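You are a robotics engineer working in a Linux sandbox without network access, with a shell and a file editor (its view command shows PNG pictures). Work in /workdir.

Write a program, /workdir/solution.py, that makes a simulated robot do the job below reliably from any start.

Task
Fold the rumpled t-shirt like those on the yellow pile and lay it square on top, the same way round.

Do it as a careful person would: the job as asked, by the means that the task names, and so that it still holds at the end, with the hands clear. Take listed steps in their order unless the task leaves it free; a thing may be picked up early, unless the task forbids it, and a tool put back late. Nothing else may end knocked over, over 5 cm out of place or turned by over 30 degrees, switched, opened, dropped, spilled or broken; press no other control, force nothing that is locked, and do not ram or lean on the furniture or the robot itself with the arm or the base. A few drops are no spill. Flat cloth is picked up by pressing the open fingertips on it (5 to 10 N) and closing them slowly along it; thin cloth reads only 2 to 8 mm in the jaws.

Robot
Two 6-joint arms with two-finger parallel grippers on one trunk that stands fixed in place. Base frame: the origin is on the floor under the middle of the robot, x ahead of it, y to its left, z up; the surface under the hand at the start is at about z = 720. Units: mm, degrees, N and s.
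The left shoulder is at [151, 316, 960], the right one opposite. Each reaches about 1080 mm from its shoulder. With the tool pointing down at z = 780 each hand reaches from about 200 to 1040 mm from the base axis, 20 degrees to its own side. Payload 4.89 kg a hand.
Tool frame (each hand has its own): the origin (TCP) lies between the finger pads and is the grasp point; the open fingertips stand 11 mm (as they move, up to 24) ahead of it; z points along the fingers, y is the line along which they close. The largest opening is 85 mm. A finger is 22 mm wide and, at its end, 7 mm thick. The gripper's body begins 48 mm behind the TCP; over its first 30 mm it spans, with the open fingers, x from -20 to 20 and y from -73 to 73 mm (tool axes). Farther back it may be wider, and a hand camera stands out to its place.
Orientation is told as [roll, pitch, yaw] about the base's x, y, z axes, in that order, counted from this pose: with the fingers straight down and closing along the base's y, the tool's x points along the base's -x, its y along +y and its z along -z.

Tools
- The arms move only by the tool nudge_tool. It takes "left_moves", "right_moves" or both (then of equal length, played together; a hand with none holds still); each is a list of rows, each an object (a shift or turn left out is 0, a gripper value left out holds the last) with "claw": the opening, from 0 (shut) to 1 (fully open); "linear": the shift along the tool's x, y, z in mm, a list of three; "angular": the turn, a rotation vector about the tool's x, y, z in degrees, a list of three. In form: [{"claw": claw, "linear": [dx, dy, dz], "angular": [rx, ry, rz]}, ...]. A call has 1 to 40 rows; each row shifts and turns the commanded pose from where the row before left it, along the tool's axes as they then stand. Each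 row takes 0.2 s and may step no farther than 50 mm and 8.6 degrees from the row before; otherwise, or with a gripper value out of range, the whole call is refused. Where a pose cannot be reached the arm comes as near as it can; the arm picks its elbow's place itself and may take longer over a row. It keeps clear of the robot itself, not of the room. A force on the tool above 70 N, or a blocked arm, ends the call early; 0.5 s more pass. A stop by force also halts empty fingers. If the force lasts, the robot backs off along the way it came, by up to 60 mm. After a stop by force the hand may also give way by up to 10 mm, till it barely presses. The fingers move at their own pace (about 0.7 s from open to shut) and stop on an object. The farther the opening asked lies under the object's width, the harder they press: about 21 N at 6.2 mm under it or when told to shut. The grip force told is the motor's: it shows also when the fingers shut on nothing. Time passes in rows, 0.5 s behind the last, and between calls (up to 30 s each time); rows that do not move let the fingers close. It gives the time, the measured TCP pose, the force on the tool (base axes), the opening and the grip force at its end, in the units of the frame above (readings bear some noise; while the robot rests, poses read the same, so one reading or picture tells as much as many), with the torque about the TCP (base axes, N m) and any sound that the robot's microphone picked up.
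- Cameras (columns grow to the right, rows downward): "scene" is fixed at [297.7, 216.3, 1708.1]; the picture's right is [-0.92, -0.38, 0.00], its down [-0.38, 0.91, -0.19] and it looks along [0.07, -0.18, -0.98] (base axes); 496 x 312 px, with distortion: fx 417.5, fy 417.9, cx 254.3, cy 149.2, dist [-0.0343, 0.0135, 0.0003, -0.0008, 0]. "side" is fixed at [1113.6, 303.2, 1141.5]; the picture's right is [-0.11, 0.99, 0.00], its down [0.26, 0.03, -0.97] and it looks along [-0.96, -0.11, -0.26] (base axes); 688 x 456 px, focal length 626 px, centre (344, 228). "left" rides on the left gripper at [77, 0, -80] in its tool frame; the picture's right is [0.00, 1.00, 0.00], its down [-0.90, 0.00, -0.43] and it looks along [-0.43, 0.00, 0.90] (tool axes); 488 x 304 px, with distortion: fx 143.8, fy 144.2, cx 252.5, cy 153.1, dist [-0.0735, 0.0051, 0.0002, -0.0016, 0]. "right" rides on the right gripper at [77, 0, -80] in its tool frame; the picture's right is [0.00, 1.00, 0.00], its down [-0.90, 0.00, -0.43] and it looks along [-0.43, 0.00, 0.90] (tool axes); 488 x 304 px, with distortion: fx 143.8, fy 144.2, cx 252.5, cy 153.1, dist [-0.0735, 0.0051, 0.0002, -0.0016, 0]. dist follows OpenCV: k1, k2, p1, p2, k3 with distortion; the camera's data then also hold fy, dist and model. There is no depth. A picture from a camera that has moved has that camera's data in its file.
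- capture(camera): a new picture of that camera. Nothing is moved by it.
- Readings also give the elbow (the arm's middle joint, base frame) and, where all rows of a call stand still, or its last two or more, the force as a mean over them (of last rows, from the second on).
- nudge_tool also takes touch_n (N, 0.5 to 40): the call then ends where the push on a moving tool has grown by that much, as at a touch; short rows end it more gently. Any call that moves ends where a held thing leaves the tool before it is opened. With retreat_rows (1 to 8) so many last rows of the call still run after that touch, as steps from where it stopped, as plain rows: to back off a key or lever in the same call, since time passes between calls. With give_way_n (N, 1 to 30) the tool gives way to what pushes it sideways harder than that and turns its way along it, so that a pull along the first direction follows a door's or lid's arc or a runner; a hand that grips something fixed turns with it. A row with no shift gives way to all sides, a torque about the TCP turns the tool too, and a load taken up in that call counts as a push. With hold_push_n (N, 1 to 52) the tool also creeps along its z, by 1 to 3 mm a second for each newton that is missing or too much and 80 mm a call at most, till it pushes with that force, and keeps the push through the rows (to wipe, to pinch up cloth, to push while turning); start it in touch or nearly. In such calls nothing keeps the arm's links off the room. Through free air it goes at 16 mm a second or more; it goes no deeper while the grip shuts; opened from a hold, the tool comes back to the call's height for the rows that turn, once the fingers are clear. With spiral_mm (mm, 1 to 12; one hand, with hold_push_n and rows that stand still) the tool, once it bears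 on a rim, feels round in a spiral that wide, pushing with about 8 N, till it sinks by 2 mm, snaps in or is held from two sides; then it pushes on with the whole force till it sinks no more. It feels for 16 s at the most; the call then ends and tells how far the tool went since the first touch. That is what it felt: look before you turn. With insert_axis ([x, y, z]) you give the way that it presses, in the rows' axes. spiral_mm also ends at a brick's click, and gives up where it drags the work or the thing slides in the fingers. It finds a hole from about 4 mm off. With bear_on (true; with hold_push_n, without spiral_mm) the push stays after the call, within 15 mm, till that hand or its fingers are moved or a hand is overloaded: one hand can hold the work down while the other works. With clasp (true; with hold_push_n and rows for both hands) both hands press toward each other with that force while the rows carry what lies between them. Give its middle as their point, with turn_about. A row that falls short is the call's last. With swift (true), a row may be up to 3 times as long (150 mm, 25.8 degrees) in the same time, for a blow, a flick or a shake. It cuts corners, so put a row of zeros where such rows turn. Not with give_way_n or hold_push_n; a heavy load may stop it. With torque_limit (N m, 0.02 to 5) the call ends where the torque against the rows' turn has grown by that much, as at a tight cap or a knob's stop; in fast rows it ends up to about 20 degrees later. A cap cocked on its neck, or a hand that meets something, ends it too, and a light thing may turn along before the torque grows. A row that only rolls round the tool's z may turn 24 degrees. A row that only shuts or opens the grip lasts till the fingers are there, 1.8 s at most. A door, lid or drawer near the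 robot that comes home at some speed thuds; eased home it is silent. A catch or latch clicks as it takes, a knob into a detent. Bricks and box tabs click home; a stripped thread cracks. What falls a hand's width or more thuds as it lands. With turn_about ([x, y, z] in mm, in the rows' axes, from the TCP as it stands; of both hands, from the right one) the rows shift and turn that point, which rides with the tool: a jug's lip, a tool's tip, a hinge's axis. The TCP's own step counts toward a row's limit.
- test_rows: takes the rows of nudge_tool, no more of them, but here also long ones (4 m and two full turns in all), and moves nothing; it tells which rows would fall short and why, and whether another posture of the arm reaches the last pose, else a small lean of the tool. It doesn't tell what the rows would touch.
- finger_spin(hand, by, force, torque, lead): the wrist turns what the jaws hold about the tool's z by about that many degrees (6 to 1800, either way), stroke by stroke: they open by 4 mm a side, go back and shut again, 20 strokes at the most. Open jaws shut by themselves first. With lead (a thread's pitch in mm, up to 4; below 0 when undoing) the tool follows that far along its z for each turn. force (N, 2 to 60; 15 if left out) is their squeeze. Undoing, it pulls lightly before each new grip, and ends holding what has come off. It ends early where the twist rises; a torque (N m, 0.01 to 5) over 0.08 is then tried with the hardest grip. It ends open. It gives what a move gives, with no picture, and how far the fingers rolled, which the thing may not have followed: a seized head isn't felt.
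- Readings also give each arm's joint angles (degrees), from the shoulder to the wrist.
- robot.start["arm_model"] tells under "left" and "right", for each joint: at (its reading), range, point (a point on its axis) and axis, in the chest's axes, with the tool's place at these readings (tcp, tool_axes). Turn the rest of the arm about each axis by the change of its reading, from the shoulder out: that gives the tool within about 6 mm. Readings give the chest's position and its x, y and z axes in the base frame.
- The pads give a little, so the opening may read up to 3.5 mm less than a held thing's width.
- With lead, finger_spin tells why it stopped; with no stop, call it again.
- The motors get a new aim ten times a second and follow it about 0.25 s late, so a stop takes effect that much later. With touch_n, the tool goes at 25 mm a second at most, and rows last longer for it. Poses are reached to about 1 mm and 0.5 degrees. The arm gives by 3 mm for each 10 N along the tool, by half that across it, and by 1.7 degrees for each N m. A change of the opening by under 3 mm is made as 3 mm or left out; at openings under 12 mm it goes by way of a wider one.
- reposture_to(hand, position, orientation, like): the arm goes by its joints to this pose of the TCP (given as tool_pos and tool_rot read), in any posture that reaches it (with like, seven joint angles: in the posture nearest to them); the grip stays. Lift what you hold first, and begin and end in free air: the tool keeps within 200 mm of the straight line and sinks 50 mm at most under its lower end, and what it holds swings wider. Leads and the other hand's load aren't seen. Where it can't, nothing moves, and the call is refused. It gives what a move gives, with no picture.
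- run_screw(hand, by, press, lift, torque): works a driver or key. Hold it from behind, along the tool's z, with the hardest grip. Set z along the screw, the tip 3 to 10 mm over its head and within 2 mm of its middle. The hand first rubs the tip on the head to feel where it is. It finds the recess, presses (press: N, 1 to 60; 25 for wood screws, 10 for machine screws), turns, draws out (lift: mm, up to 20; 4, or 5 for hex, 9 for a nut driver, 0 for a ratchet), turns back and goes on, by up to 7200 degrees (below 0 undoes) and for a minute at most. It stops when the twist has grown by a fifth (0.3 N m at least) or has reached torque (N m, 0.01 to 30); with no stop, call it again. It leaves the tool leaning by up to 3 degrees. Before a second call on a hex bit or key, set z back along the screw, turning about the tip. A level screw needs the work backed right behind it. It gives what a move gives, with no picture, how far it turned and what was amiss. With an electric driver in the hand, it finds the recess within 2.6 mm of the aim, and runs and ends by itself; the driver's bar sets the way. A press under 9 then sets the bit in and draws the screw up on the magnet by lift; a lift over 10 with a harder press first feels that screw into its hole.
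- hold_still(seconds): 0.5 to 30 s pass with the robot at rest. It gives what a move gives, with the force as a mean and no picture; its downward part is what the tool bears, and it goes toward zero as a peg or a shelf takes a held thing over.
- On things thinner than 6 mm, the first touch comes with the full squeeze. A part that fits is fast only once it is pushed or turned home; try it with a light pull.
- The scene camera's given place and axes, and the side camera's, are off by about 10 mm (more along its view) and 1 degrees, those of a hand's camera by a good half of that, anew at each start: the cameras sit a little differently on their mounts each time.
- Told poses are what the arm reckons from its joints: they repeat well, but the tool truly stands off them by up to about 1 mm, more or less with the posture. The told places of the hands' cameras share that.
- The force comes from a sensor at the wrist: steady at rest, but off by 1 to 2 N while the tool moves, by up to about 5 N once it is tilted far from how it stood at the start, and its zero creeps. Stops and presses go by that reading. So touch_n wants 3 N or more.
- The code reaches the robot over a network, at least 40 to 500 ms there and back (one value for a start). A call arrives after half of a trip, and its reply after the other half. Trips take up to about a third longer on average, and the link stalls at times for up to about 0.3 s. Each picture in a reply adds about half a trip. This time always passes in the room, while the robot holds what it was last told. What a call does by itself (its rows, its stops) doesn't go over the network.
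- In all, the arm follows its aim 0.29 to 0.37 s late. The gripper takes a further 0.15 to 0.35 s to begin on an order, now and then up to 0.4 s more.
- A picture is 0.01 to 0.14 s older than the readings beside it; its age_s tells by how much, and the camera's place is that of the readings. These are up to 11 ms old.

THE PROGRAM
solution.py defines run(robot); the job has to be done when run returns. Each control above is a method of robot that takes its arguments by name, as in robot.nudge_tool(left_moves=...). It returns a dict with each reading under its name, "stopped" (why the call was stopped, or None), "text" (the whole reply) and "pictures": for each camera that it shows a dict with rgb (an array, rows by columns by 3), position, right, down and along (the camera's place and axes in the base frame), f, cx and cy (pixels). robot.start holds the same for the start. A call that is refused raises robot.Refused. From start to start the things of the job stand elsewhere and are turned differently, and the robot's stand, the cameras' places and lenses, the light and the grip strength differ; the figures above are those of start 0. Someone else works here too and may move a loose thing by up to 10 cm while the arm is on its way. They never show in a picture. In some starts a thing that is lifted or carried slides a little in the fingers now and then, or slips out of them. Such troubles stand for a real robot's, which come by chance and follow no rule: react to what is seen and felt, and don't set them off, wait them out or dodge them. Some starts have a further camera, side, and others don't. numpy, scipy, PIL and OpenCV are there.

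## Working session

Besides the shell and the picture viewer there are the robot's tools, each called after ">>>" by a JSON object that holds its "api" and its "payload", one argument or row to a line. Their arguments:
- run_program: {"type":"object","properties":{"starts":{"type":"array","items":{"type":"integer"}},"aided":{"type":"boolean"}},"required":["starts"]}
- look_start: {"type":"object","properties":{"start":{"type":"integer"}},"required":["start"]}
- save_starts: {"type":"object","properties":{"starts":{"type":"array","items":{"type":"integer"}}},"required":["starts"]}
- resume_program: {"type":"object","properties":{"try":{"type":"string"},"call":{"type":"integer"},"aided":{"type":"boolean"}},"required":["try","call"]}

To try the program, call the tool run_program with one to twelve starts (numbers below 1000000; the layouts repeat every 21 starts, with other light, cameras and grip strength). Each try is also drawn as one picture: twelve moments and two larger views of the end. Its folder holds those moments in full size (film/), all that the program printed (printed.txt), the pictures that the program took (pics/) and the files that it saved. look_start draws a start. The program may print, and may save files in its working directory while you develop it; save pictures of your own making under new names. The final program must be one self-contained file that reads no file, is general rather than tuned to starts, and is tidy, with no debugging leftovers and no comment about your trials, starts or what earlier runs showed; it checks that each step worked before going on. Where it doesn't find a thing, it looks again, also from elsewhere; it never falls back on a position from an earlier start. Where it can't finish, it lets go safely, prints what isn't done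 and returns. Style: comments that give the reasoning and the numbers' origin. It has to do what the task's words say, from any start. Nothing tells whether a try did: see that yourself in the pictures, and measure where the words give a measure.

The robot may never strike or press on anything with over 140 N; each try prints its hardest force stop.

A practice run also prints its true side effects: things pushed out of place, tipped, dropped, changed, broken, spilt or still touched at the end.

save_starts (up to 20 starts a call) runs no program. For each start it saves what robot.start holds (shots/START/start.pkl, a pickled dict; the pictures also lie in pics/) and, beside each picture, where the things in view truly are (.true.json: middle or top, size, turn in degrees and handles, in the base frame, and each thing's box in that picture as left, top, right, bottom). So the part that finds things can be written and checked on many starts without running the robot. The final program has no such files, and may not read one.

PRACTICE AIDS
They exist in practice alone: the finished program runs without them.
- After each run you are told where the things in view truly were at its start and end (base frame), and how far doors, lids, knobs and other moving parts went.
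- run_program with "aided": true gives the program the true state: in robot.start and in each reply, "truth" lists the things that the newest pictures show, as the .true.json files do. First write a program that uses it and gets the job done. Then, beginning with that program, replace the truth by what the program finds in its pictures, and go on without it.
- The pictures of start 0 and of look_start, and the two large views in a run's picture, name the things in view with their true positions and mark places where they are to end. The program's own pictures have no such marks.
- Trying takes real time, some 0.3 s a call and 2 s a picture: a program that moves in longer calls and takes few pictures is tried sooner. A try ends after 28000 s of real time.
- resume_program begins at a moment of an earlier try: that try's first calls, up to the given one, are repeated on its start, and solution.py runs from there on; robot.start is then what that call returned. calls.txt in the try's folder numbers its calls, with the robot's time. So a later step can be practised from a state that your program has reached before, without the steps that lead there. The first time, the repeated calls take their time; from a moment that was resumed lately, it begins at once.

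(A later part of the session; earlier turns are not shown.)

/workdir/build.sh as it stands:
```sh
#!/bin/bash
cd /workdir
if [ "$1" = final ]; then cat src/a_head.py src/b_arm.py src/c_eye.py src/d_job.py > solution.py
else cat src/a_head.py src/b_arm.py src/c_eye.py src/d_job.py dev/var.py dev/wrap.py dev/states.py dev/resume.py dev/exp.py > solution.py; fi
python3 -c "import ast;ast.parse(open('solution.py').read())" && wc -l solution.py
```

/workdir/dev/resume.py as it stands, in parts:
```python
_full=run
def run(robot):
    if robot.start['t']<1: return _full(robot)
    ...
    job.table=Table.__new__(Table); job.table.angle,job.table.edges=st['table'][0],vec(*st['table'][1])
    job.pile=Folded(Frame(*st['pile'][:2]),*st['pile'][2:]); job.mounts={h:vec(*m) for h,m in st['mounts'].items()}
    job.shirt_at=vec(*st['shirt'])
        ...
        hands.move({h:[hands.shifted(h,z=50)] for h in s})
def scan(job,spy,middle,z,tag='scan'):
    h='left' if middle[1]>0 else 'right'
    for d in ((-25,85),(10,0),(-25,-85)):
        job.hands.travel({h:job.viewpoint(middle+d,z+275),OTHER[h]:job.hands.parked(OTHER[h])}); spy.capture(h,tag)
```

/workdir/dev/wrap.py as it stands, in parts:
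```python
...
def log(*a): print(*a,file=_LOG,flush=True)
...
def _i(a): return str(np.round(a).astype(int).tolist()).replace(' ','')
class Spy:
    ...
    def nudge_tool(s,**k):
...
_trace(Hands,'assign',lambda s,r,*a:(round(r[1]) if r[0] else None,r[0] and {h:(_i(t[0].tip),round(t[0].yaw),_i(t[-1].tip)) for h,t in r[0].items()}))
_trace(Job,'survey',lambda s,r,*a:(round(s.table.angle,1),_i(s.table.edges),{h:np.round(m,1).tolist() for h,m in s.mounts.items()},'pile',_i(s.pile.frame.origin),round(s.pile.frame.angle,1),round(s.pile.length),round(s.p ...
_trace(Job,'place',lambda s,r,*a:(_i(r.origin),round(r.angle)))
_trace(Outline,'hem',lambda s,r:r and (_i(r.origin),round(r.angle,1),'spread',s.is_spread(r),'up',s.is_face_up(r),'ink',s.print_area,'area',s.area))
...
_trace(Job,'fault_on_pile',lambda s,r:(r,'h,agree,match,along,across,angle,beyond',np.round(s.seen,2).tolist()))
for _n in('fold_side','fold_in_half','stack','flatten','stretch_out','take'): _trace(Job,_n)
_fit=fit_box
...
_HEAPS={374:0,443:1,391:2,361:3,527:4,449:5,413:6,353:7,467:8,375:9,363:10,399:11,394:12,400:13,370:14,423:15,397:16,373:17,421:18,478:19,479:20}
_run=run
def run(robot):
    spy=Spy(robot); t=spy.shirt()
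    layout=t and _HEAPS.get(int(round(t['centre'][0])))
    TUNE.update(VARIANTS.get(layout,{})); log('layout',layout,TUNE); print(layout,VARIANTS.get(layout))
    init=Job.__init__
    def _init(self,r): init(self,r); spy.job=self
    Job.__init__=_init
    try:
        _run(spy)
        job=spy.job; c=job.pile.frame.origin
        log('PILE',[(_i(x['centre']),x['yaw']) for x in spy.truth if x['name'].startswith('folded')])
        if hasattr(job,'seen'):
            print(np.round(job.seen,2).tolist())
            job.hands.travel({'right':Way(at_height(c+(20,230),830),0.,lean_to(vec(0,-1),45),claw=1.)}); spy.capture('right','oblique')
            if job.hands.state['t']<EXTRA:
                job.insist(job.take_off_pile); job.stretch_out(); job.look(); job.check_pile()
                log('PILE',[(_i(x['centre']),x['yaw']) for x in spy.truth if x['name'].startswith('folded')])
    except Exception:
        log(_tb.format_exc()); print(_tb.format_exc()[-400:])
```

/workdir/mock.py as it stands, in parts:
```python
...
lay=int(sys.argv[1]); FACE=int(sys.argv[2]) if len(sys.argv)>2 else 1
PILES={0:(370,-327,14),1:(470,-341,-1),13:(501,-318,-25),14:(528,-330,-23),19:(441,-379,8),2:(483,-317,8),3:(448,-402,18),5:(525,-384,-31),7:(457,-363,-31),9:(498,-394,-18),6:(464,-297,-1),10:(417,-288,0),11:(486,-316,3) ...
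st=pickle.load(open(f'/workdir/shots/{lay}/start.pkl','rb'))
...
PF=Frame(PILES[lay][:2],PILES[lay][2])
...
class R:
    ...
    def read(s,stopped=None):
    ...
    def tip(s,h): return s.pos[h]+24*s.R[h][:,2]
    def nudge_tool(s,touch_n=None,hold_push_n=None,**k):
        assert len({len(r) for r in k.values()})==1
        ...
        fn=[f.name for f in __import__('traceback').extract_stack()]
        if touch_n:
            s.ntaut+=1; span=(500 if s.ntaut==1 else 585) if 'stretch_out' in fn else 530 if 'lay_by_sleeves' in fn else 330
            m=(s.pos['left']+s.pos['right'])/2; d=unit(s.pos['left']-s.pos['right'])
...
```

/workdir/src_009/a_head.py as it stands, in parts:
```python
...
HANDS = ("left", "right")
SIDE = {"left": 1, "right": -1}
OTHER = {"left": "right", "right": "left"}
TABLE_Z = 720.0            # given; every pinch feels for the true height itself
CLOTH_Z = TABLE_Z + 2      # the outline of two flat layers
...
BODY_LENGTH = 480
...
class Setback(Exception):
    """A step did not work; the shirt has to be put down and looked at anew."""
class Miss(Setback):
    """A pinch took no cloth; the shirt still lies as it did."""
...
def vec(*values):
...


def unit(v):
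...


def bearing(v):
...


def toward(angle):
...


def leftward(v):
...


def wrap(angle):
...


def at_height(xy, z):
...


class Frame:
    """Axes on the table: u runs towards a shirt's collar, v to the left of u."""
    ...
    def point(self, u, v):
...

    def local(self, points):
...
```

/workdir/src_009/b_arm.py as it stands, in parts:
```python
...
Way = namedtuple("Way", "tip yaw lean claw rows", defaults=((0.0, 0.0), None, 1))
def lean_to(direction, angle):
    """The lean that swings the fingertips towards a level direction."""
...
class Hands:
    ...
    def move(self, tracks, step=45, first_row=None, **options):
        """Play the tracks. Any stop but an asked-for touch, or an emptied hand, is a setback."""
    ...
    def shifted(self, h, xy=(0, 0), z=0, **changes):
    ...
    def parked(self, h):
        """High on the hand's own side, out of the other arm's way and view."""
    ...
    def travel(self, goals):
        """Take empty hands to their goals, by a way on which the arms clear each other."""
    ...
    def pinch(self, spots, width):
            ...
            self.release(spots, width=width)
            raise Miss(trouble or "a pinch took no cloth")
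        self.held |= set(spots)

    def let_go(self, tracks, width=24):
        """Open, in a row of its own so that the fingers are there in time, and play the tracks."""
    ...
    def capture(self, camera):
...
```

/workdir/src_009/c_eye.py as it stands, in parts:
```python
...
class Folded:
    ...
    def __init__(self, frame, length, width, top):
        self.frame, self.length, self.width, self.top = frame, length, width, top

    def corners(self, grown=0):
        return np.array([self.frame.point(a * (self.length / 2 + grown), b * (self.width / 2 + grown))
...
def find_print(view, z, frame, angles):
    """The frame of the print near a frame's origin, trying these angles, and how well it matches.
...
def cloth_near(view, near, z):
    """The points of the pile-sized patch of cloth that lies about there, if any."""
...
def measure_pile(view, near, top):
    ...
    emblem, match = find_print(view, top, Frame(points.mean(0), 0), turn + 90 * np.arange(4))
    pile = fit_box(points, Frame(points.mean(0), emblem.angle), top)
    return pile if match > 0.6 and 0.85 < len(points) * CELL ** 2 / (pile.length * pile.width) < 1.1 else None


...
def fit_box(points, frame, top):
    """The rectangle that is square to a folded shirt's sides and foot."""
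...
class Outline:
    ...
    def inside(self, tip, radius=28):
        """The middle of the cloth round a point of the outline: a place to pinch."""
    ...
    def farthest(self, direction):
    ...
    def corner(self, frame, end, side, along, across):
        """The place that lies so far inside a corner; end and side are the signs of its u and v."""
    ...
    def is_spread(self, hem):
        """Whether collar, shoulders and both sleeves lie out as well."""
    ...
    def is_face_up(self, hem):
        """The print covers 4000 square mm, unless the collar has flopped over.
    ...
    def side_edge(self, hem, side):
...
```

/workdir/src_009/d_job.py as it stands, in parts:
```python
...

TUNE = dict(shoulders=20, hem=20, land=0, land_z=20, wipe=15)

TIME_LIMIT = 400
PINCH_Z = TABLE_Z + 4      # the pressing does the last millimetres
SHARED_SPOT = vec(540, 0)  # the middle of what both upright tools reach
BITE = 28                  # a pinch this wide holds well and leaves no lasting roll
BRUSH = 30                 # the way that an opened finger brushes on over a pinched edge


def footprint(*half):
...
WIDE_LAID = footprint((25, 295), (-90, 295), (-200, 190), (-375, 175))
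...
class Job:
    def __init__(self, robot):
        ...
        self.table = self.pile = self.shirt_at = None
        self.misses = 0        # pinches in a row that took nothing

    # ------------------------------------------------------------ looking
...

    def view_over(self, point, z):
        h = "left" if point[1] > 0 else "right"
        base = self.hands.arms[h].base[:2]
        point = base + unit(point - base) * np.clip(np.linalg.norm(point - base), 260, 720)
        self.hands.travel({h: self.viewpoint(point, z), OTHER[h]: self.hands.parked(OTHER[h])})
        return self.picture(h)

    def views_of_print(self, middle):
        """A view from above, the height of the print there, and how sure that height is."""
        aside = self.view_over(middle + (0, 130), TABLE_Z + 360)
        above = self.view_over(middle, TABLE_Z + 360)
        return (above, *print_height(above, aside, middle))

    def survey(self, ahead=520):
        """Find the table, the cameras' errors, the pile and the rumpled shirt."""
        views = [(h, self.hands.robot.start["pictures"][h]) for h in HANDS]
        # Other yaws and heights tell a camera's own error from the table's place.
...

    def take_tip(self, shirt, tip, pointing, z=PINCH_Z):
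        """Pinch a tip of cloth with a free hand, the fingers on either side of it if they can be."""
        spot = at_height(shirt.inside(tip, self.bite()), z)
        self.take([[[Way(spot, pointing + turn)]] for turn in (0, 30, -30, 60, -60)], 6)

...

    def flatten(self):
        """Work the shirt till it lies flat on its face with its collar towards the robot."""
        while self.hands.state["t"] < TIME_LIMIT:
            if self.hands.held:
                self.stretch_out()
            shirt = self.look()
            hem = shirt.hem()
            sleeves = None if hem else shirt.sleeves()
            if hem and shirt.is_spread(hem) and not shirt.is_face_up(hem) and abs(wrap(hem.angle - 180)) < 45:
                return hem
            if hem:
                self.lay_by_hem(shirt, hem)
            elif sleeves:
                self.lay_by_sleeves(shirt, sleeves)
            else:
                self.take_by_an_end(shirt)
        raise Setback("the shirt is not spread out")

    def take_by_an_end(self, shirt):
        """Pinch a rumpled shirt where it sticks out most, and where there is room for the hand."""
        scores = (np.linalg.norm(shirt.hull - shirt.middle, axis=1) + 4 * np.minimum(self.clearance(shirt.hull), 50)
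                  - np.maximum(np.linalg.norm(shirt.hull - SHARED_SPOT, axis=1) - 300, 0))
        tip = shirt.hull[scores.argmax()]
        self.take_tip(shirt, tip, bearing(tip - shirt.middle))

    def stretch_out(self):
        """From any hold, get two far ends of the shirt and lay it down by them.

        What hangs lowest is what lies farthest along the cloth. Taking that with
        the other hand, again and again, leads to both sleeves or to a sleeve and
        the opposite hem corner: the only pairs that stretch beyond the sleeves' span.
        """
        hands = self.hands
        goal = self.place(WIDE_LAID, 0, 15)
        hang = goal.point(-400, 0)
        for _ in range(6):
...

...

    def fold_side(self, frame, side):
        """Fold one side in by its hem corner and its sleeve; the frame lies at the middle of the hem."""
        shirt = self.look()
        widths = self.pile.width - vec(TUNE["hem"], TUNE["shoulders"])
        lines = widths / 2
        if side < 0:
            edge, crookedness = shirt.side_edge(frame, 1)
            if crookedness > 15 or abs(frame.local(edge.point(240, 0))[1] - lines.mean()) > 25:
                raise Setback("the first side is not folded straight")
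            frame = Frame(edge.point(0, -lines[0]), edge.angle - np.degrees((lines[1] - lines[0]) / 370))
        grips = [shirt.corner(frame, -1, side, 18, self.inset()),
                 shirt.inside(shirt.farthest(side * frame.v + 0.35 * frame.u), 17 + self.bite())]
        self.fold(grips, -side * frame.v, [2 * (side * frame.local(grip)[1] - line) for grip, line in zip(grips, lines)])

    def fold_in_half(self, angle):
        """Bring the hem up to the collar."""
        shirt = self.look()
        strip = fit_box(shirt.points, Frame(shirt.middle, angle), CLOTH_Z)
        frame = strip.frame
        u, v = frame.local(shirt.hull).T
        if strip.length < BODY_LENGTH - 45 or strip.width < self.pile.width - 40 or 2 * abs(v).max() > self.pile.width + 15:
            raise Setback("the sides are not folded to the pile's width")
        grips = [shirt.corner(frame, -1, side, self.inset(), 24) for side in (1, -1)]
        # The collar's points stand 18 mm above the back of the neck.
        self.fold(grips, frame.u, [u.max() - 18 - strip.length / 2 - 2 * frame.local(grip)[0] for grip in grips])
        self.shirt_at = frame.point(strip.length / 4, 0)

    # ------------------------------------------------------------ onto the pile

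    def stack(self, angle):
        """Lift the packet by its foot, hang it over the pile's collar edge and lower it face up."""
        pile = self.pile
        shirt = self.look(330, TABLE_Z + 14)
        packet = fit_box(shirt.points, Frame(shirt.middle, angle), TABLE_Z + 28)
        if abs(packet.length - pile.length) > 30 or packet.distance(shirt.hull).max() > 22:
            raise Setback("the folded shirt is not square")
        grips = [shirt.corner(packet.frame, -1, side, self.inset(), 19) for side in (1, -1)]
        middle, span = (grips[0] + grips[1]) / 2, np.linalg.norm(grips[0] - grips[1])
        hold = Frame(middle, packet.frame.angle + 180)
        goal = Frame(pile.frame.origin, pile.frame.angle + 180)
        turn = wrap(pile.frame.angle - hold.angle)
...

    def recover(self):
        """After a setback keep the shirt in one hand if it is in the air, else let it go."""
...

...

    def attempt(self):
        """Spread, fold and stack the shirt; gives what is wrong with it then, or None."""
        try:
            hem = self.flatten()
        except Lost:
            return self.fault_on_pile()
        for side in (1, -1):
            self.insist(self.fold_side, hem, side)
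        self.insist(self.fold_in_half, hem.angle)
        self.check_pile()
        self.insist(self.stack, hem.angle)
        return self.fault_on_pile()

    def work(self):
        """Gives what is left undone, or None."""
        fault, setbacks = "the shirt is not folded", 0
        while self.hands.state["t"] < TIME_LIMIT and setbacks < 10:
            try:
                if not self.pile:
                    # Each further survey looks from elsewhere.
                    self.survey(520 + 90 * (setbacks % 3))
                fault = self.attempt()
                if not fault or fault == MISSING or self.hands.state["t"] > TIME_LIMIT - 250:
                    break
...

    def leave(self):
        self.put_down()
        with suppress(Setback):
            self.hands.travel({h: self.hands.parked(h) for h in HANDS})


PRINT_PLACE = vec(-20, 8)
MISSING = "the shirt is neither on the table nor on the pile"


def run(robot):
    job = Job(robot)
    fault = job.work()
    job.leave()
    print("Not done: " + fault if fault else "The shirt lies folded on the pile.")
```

```bash
cd /workdir; python3 - <<'EOF'
import re
def sub(s,a,b):
    assert s.count(a)==1,(s.count(a),a); return s.replace(a,b)
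def between(s,a,b,new):
    i=s.index(a); j=s.index(b,i); return s[:i]+new+s[j:]
p='src/d_job.py'; s=open(p).read()
s=sub(s,'''TUNE = dict(shoulders=20, hem=20, land=0, land_z=20, wipe=15)

TIME_LIMIT = 400
''','''TIME_LIMIT = 1500          # seconds; spreading, folding and stacking take 300 to 500
''')
s=sub(s,'''BRUSH = 30                 # the way that an opened finger brushes on over a pinched edge
''','''BRUSH = 30                 # the way that an opened finger brushes on over a pinched edge
MISSING = "the shirt is neither on the table nor on the pile"
''')
s=sub(s,'''PRINT_PLACE = vec(-20, 8)
MISSING = "the shirt is neither on the table nor on the pile"


''','')
s=sub(s,'''        self.misses = 0        # pinches in a row that took nothing
''','''        self.home = None       # the pile's own place, while it is drawn in
        self.misses = 0        # pinches in a row that took nothing
        self.lays = 0          # tries to spread the shirt since it last hung from one hand
''')
s=between(s,'    def view_over(','    def views_of_print','''    def view_over(self, point, z):
        """A picture from as nearly above a point as the nearer arm allows."""
        h = "left" if point[1] > 0 else "right"
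        base = self.hands.arms[h].base[:2]
        outward, distance = unit(point - base), np.linalg.norm(point - base)
        if distance < 740:
            pose = self.viewpoint(base + outward * max(distance, 260), z)
        else:
            # Turned round and leaning outward, the hand carries its camera 36 mm beyond
            # the fingertips. Stopping 70 mm short keeps the fingers out of the way.
            tip = base + outward * (min(distance - 70, 980) - 36)
            pose = Way(at_height(tip, z - 124), bearing(outward) + 168 * SIDE[h], lean_to(outward, 20), claw=1.0)
        self.hands.travel({h: pose, OTHER[h]: self.hands.parked(OTHER[h])})
        return self.picture(h)

''')
s=between(s,'    def flatten(','    def stretch_out','''    def flatten(self):
        """Work the shirt till it lies flat on its face with its collar towards the robot."""
        while self.hands.state["t"] < TIME_LIMIT:
            if self.hands.held:
                self.stretch_out()
            shirt = self.look()
            hem, sleeves = shirt.hem(), shirt.sleeves()
            if hem and shirt.is_spread(hem) and not shirt.is_face_up(hem) and abs(wrap(hem.angle - 180)) < 45:
                return hem
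            # It takes one lay by the sleeves and two by the hem. Many more mean a misread outline.
            self.lays += 1
            if hem and self.lays < 8:
                self.lay_by_hem(shirt, hem)
            elif sleeves and self.lays < 2 + self.misses:
                self.lay_by_sleeves(shirt, sleeves)
            else:
                self.take_by_an_end(shirt)
        raise Setback("the shirt is not spread out")

    def take_by_an_end(self, shirt):
        """Pinch a rumpled shirt where it sticks out most, and where there is room for the hand.

        If it lies stretched between two ends, those have been tried, so take what is farthest from both.
        """
        a, b = shirt.ends()
        if np.linalg.norm(b - a) > BODY_LENGTH - 30:
            scores = abs((shirt.hull - a) @ leftward(unit(b - a)))
        else:
            scores = np.linalg.norm(shirt.hull - shirt.middle, axis=1)
        scores += 4 * np.minimum(self.clearance(shirt.hull), 50)
        scores -= np.maximum(np.linalg.norm(shirt.hull - SHARED_SPOT, axis=1) - 300, 0)
        tip = shirt.hull[scores.argmax()]
        self.take_tip(shirt, tip, bearing(tip - shirt.middle))

''')
s=sub(s,'''        hands = self.hands
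        goal = self.place(WIDE_LAID, 0, 15)
''','''        hands, self.lays = self.hands, 0
        goal = self.place(WIDE_LAID, 0, 15)
''')
s=sub(s,'''    def take_tip(self, shirt, tip, pointing, z=PINCH_Z):''','''    def take_tip(self, shirt, tip, pointing):''')
s=sub(s,'''shirt.inside(tip, self.bite()), z)''','''shirt.inside(tip, self.bite()), PINCH_Z)''')
s=between(s,'    def fold_side(','    def recover(','''    def fold_side(self, frame, side):
        """Fold one side in by its hem corner and its sleeve; the frame lies at the middle of the hem."""
        shirt = self.look()
        line = self.pile.width / 2 - 2      # the last fold presses the sides out a little
        if side < 0:
            # The second fold runs parallel to where the first one really is.
            edge, crookedness = shirt.side_edge(frame, 1)
            if crookedness > 15 or abs(frame.local(edge.point(240, 0))[1] - line) > 22:
                raise Setback("the first side is not folded straight")
            frame = Frame(edge.point(0, -line), edge.angle)
        grips = [shirt.corner(frame, -1, side, 18, self.inset()),
                 shirt.inside(shirt.farthest(side * frame.v + 0.35 * frame.u), 17 + self.bite())]
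        self.fold(grips, -side * frame.v, [2 * (side * frame.local(grip)[1] - line) for grip in grips])

    def fold_in_half(self, angle):
        """Bring the hem up to the collar."""
        shirt = self.look()
        strip = fit_box(shirt.points, Frame(shirt.middle, angle), CLOTH_Z)
        frame = strip.frame
        u, v = frame.local(shirt.hull).T
        if (strip.length < BODY_LENGTH - 45 or abs(strip.width - self.pile.width) > 22
                or abs(v).max() > strip.width / 2 + 17):
            raise Setback("the sides are not folded to the pile's width")
        grips = [shirt.corner(frame, -1, side, self.inset(), 24) for side in (1, -1)]
        # The collar's points stand 18 mm above the back of the neck.
        self.fold(grips, frame.u, [u.max() - 18 - strip.length / 2 - 2 * frame.local(grip)[0] for grip in grips])
        self.shirt_at = frame.point(strip.length / 4, 0)

    # ------------------------------------------------------------ onto the pile

    def slide_pile(self, goal):
        """Clasp the pile's lowest shirt by its two ends and slide the pile into the frame goal."""
        hands, pile = self.hands, self.pile
        ends = {h: SIDE[h] * np.sign(pile.frame.u[1]) for h in HANDS}
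        across = np.clip(pile.frame.local(SHARED_SPOT)[1], -55, 55)

        def poses(frames, places, z=TABLE_Z + 13):
            """Shut fingers at half a shirt's height, the hands and their cameras leaning away from the pile."""
            return {h: [Way(at_height(f.point(*places[h]), z), bearing(ends[h] * f.u) - 180 * SIDE[h],
                            lean_to(-ends[h] * f.u, 20), 0.0) for f in frames] for h in HANDS}

        def clasp(tracks):
            # 10 N holds with some three times the pile's friction on the table.
            hands.move(tracks, step=15, hold_push_n=10, clasp=True)
            hands.at.update({h: hands.at[h]._replace(tip=hands.tip(h)) for h in HANDS})
            if abs(hands.span() - pile.length - 20) > 30:
                raise Setback("the pile is not between the hands")

        beside = {h: (ends[h] * (pile.length / 2 + 38), across) for h in HANDS}
        hands.travel({h: track[0] for h, track in poses([pile.frame], beside, pile.top + 80).items()})
        hands.move(poses([pile.frame], beside), step=30)
        clasp({h: [hands.shifted(h, rows=10)] for h in HANDS})
        turn = wrap(goal.angle - pile.frame.angle)
        frames = [Frame(pile.frame.origin + (goal.origin - pile.frame.origin) * t, pile.frame.angle + turn * t)
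                  for t in np.linspace(0, 1, 9)[1:]]
        clasp(poses(frames, {h: pile.frame.local(hands.tip(h)[:2]) for h in HANDS}))
        pile.frame = goal
        hands.move({h: poses([goal], beside)[h] + poses([goal], beside, pile.top + 110)[h] for h in HANDS})

    def reach_pile(self):
        """Find the pile as it lies now. If the hands cannot get over it side by side, draw it in."""
        self.check_pile()
        frame = self.pile.frame
        if abs(frame.angle) > 45 or frame.origin[0] > 800:
            self.home = frame
            # 330 mm beyond the folded shirt's middle leaves room for a hand between the two.
            self.slide_pile(Frame((self.shirt_at[0] + 330, -110 * frame.u[1]), np.clip(frame.angle, -35, 35)))
            self.check_pile()

    def return_pile(self):
        self.slide_pile(self.home)
        self.home = None

    def stack(self, angle):
        """Lift the packet by its foot, hang it over the pile's collar edge and lower it face up."""
        pile = self.pile
        shirt = self.look(330, TABLE_Z + 14)
        packet = fit_box(shirt.points, Frame(shirt.middle, angle), TABLE_Z + 28)
        if max(abs(packet.length - pile.length), abs(packet.width - pile.width), packet.distance(shirt.hull).max()) > 21:
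            raise Setback("the folded shirt is not square")
        # The pinch has to be deep enough to keep both halves, or the sides unroll as it hangs.
        bite = self.bite() + 12
        grips = [shirt.corner(packet.frame, -1, side, bite / 2 + 1, 22) for side in (1, -1)]
        middle, span = (grips[0] + grips[1]) / 2, np.linalg.norm(grips[0] - grips[1])
        hold = Frame(middle, packet.frame.angle + 180)
        goal = Frame(pile.frame.origin, pile.frame.angle + 180)
        turn = wrap(pile.frame.angle - hold.angle)
        hanging = packet.length - bite + 22
        high = pile.top + hanging + 20
        stations = [(middle, PINCH_Z + 3, 0, span), (hold.point(-0.3 * hanging, 0), TABLE_Z + 0.6 * hanging, 0, span),
                    (hold.point(-0.7 * hanging, 0), high, 0, span), (goal.point(-pile.length / 2 - 25, 0), high, turn, span)]
        # The hands swing about the collar's edge, with 35 mm of slack at first so that it stays put.
        for slant in (97, 75, 55, 35, 15, 0):
            u, z = (hanging - 35 * min(1, slant / 55)) * toward(slant)
            stations.append((goal.point(u - packet.length / 2 - 17, 0), pile.top + z + 20, turn, span))
        # The opened fingers brush the foot outward as they rise, and leave over the shirt.
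        foot = stations[-1][0]
        stations += [(foot + 22 * goal.u, pile.top + 42, turn, span), (foot + 22 * goal.u, pile.top + 70, turn, span),
                     (pile.frame.origin, pile.top + 130, turn, span)]
        # Close to the robot the wrists may have to lean away from it, the left one first.
        shares = np.interp(range(len(stations)), (4, 7), (0, 1))
        tracks = self.take([leant(edge_strokes(hold, stations), goal.u, leans, shares)
                            for leans in ((0, 0), (15, 0), (22, 15), (30, 30))], 12)
        self.hands.move(part(tracks, 0, 3), step=40)
        self.hands.move(part(tracks, 3, -3), step=25)
        self.hands.let_go(part(tracks, -3))

    def fault_on_pile(self):
        """What is wrong with the shirt on the pile, or None."""
        pile = self.pile
        view, height, agreement = self.views_of_print(pile.frame.origin)
        emblem, match = find_print(view, height, pile.frame, pile.frame.angle + np.arange(-12, 13, 2))
        along, across = pile.frame.local(emblem.origin) - pile.emblem
        points = cloth_near(view, pile.frame.origin, pile.top + 14)
        beyond = np.inf if points is None else np.sort(pile.distance(points))[-10]
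        self.seen = (height - pile.top, agreement, match, along, across, wrap(emblem.angle - pile.frame.angle), beyond)
        if agreement > 0.6 and match > 0.7 and height < pile.top + 8:
            return MISSING
        if agreement < 0.6 or match < 0.65 or height > pile.top + 48:
            return "the shirt does not lie smooth and face up on the pile"
        if max(abs(along) - 5, abs(across), beyond) > 20 or abs(wrap(emblem.angle - pile.frame.angle)) > 8:
            return "the shirt does not lie square on the pile"
        return None

    def take_off_pile(self):
        """Pinch the shirt in the middle and lift it straight up, lest it drag the pile's top one along."""
        hands, pile = self.hands, self.pile
        points = cloth_near(self.view_over(pile.frame.origin, TABLE_Z + 360), pile.frame.origin, pile.top + 14)
        middle = pile.frame.origin if points is None else points.mean(0)
        # Pressed together, a folded shirt is under 14 mm thick.
        self.take([[[Way(at_height(middle, pile.top + 14), pile.frame.angle + turn)]] for turn in (90, 0)], 14)
        holder, = hands.held
        hands.move({holder: [hands.shifted(holder, z=440)]})

    # ------------------------------------------------------------ the whole

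''')
s=between(s,'    def attempt(','    def work(','''    def attempt(self):
        """Spread, fold and stack the shirt; gives what is wrong with it then, or None."""
        try:
            if self.home:
                # Spreading needs the whole table, but first make sure that the shirt is not on the pile.
                self.put_down()
                self.look()
                self.check_pile()
                self.return_pile()
            hem = self.flatten()
        except Lost:
            return self.fault_on_pile()
        for side in (1, -1):
            self.insist(self.fold_side, hem, side)
        self.insist(self.fold_in_half, hem.angle)
        self.reach_pile()
        self.insist(self.stack, hem.angle)
        return self.fault_on_pile()

''')
s=sub(s,'setbacks < 10','setbacks < 15')
s=sub(s,'TIME_LIMIT - 250','TIME_LIMIT - 450')
s=between(s,'    def leave(','def run(','''    def leave(self):
        """Empty the hands, put the pile back where it was, and draw the arms away."""
        self.put_down()
        for _ in range(3):
            try:
                if self.home:
                    self.return_pile()
                return self.hands.travel({h: self.hands.parked(h) for h in HANDS})
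            except Setback:
                self.recover()
                with suppress(Setback):
                    self.check_pile()


''')
s=sub(s,'''    print("Not done: " + fault if fault else "The shirt lies folded on the pile.")''','''    if job.home:
        print("Not done: the pile is not back in its place")
    print("Not done: " + fault if fault else "The shirt lies folded on the pile.")''')
open(p,'w').write(s)

p='src/c_eye.py'; s=open(p).read()
s=sub(s,'''        self.frame, self.length, self.width, self.top = frame, length, width, top
''','''        self.frame, self.length, self.width, self.top = frame, length, width, top
        self.emblem = None     # where in the frame its print lies
''')
s=sub(s,'''    pile = fit_box(points, Frame(points.mean(0), emblem.angle), top)
''','''    pile = fit_box(points, Frame(points.mean(0), emblem.angle), top)
    pile.emblem = pile.frame.local(emblem.origin)
''')
open(p,'w').write(s)

p='src/b_arm.py'; s=open(p).read()
s=sub(s,'''            raise Miss(trouble or "a pinch took no cloth")''','''            raise Setback(trouble) if trouble else Miss("a pinch took no cloth")''')
open(p,'w').write(s)

p='dev/wrap.py'; s=open(p).read()
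s=s[:s.index('_run=run')]+'''_run=run
def _piles(spy): log('PILE',[(_i(x['centre']),x['yaw']) for x in spy.truth if x['name'].startswith('folded')])
def run(robot):
    global TIME_LIMIT
    spy=Spy(robot); t=spy.shirt()
    layout=t and _HEAPS.get(int(round(t['centre'][0])))
    log('layout',layout); TIME_LIMIT=DEV_LIMIT
    init=Job.__init__
    def _init(self,r): init(self,r); spy.job=self
    Job.__init__=_init
    fault=Job.fault_on_pile
    def _fault(self):
        r=fault(self); print(round(spy.o['t']),r,np.round(self.seen,2).tolist()); _piles(spy)
        if SCAN: scan(self,spy,self.pile.frame.origin,790)
        return r
    Job.fault_on_pile=_fault
    try:
        if FRESH: FRESH(Job(spy),spy)
        else: _run(spy)
    except Exception:
        log(_tb.format_exc()); print(_tb.format_exc()[-400:])
'''
s=s.replace("for _n in('fold_side',","for _n in('slide_pile','take_off_pile','fold_side',")
s=s.replace("round(s.pile.width),s.pile.top))\n_trace(Job,'fault","round(s.pile.width),s.pile.top,_i(s.pile.emblem)))\n_trace(Job,'fault")
open(p,'w').write(s)
p='dev/resume.py'; s=open(p).read()
s=s.replace("job.mounts={","job.pile.emblem=vec(-20,8); job.mounts={")
s=between(s,'def scan','\0' if 0 else 'def scan','')
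s=s[:s.index('def scan')]+'''def scan(job,spy,middle,z,tag='scan'):
    h='left' if middle[1]>0 else 'right'
    if middle[0]>700: return
    for d in ((-25,85),(10,0),(-25,-85)):
        job.hands.travel({h:job.viewpoint(middle+d,z+275),OTHER[h]:job.hands.parked(OTHER[h])}); spy.capture(h,tag)
'''
open(p,'w').write(s)
open('dev/var.py','w').write("\nDEV_LIMIT=600\nSCAN=True\nFRESH=None\n")
open('dev/exp.py','w').write('''
def experiment(job,spy,name): pass
def far_test(job,spy):
    job.survey(); _piles(spy)
    job.shirt_at=vec(460,0)
    job.reach_pile(); _piles(spy)
    job.return_pile(); job.check_pile(); _piles(spy)
''')
EOF
sed -i 's/PILES={0:/PILES={16:(345,-425,-5),17:(384,-359,-4),0:/' mock.py
python3 - <<'EOF'
s=open('/workdir/mock.py').read()
s=s.replace("def nudge_tool(s,touch_n=None,hold_push_n=None,**k):","def nudge_tool(s,touch_n=None,hold_push_n=None,clasp=None,**k):\n        global PF\n        if clasp:\n            for h in HANDS: s.pos[h]=s.pos[h]+0\n            a=s.tip('left')-s.tip('right'); e=unit(a)*(np.linalg.norm(a)-250)/2; s.pos['left']=s.pos['left']-e; s.pos['right']=s.pos['right']+e\n            F0=Frame((s.tip('left')+s.tip('right'))[:2]/2,bearing(a))")
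s=s.replace("        if touch_n:\n            s.ntaut","        if clasp:\n            F1=Frame((s.tip('left')+s.tip('right'))[:2]/2,bearing(s.tip('left')-s.tip('right'))); PF=Frame(F1.point(*F0.local(PF.origin)),PF.angle+F1.angle-F0.angle); print('pile',PF.origin.round(),round(PF.angle))\n        if 'slide_pile' in fn: return s.read()\n        if touch_n:\n            s.ntaut")
open('/workdir/mock.py','w').write(s)
EOF
./build.sh; cat mockall.sh; for l in 4 8 0; do timeout 280 python3 mock.py $l 1 2>&1 | tail -20; done
```

```text
1519 solution.py
f=$1; shift
for l in "$@"; do echo "== $l $f"; python3 mock.py $l $f 2>&1 | grep -v "^table\|shoulders\|^The shirt\|^\[\|None$" | tail -6; grep -E "<assign>" tmp/mock/log.txt | sed 's/, .*//; s/.*(//' | tr '\n' ' '; grep "<place>" tmp/mock/log.txt | sed 's/.*>//' | tr -d "'\n"; echo; grep SETBACK tmp/mock/log.txt | head -3; if grep -q Traceback tmp/mock/log.txt; then break; fi; done
table [ 311. -373. 1396.  334.]
TIGHT ['reach_pile', 'slide_pile', 'clasp', 'move'] (5, 'right limit', 1)
pile [1073.  -74.] 81
pile [ 801. -108.] 35
pile [ 801. -108.] 35
pile [1073.  -74.] 81
TIGHT ['reach_pile', 'slide_pile', 'clasp', 'move'] (7, 'right limit', 1)
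pile [1073.  -74.] 81
pile [ 803. -108.] 35
pile [ 803. -108.] 35
pile [1073.  -74.] 81
TIGHT ['flatten', 'take_by_an_end', 'take_tip', 'take', 'pinch', 'travel', 'move'] (-22, 'w2-jaws', 11)
Not done: the shirt is not spread out
cpu 9.6 t 640
table [ 316. -373. 1332.  304.]
pile [991. -91.] 104
pile [ 781. -107.] 35
pile [ 781. -107.] 35
pile [991. -91.] 104
pile [991. -91.] 104
pile [ 782. -107.] 35
pile [ 782. -107.] 35
pile [991. -91.] 104
TIGHT ['flatten', 'take_by_an_end', 'take_tip', 'take', 'pinch', 'travel', 'move'] (-24, 'jaws-w2', 10)
Not done: the shirt is not spread out
cpu 8.9 t 642
table [ 178. -803.  881.  443.]
Not done: the folded shirt is not square
cpu 9.7 t 616
```

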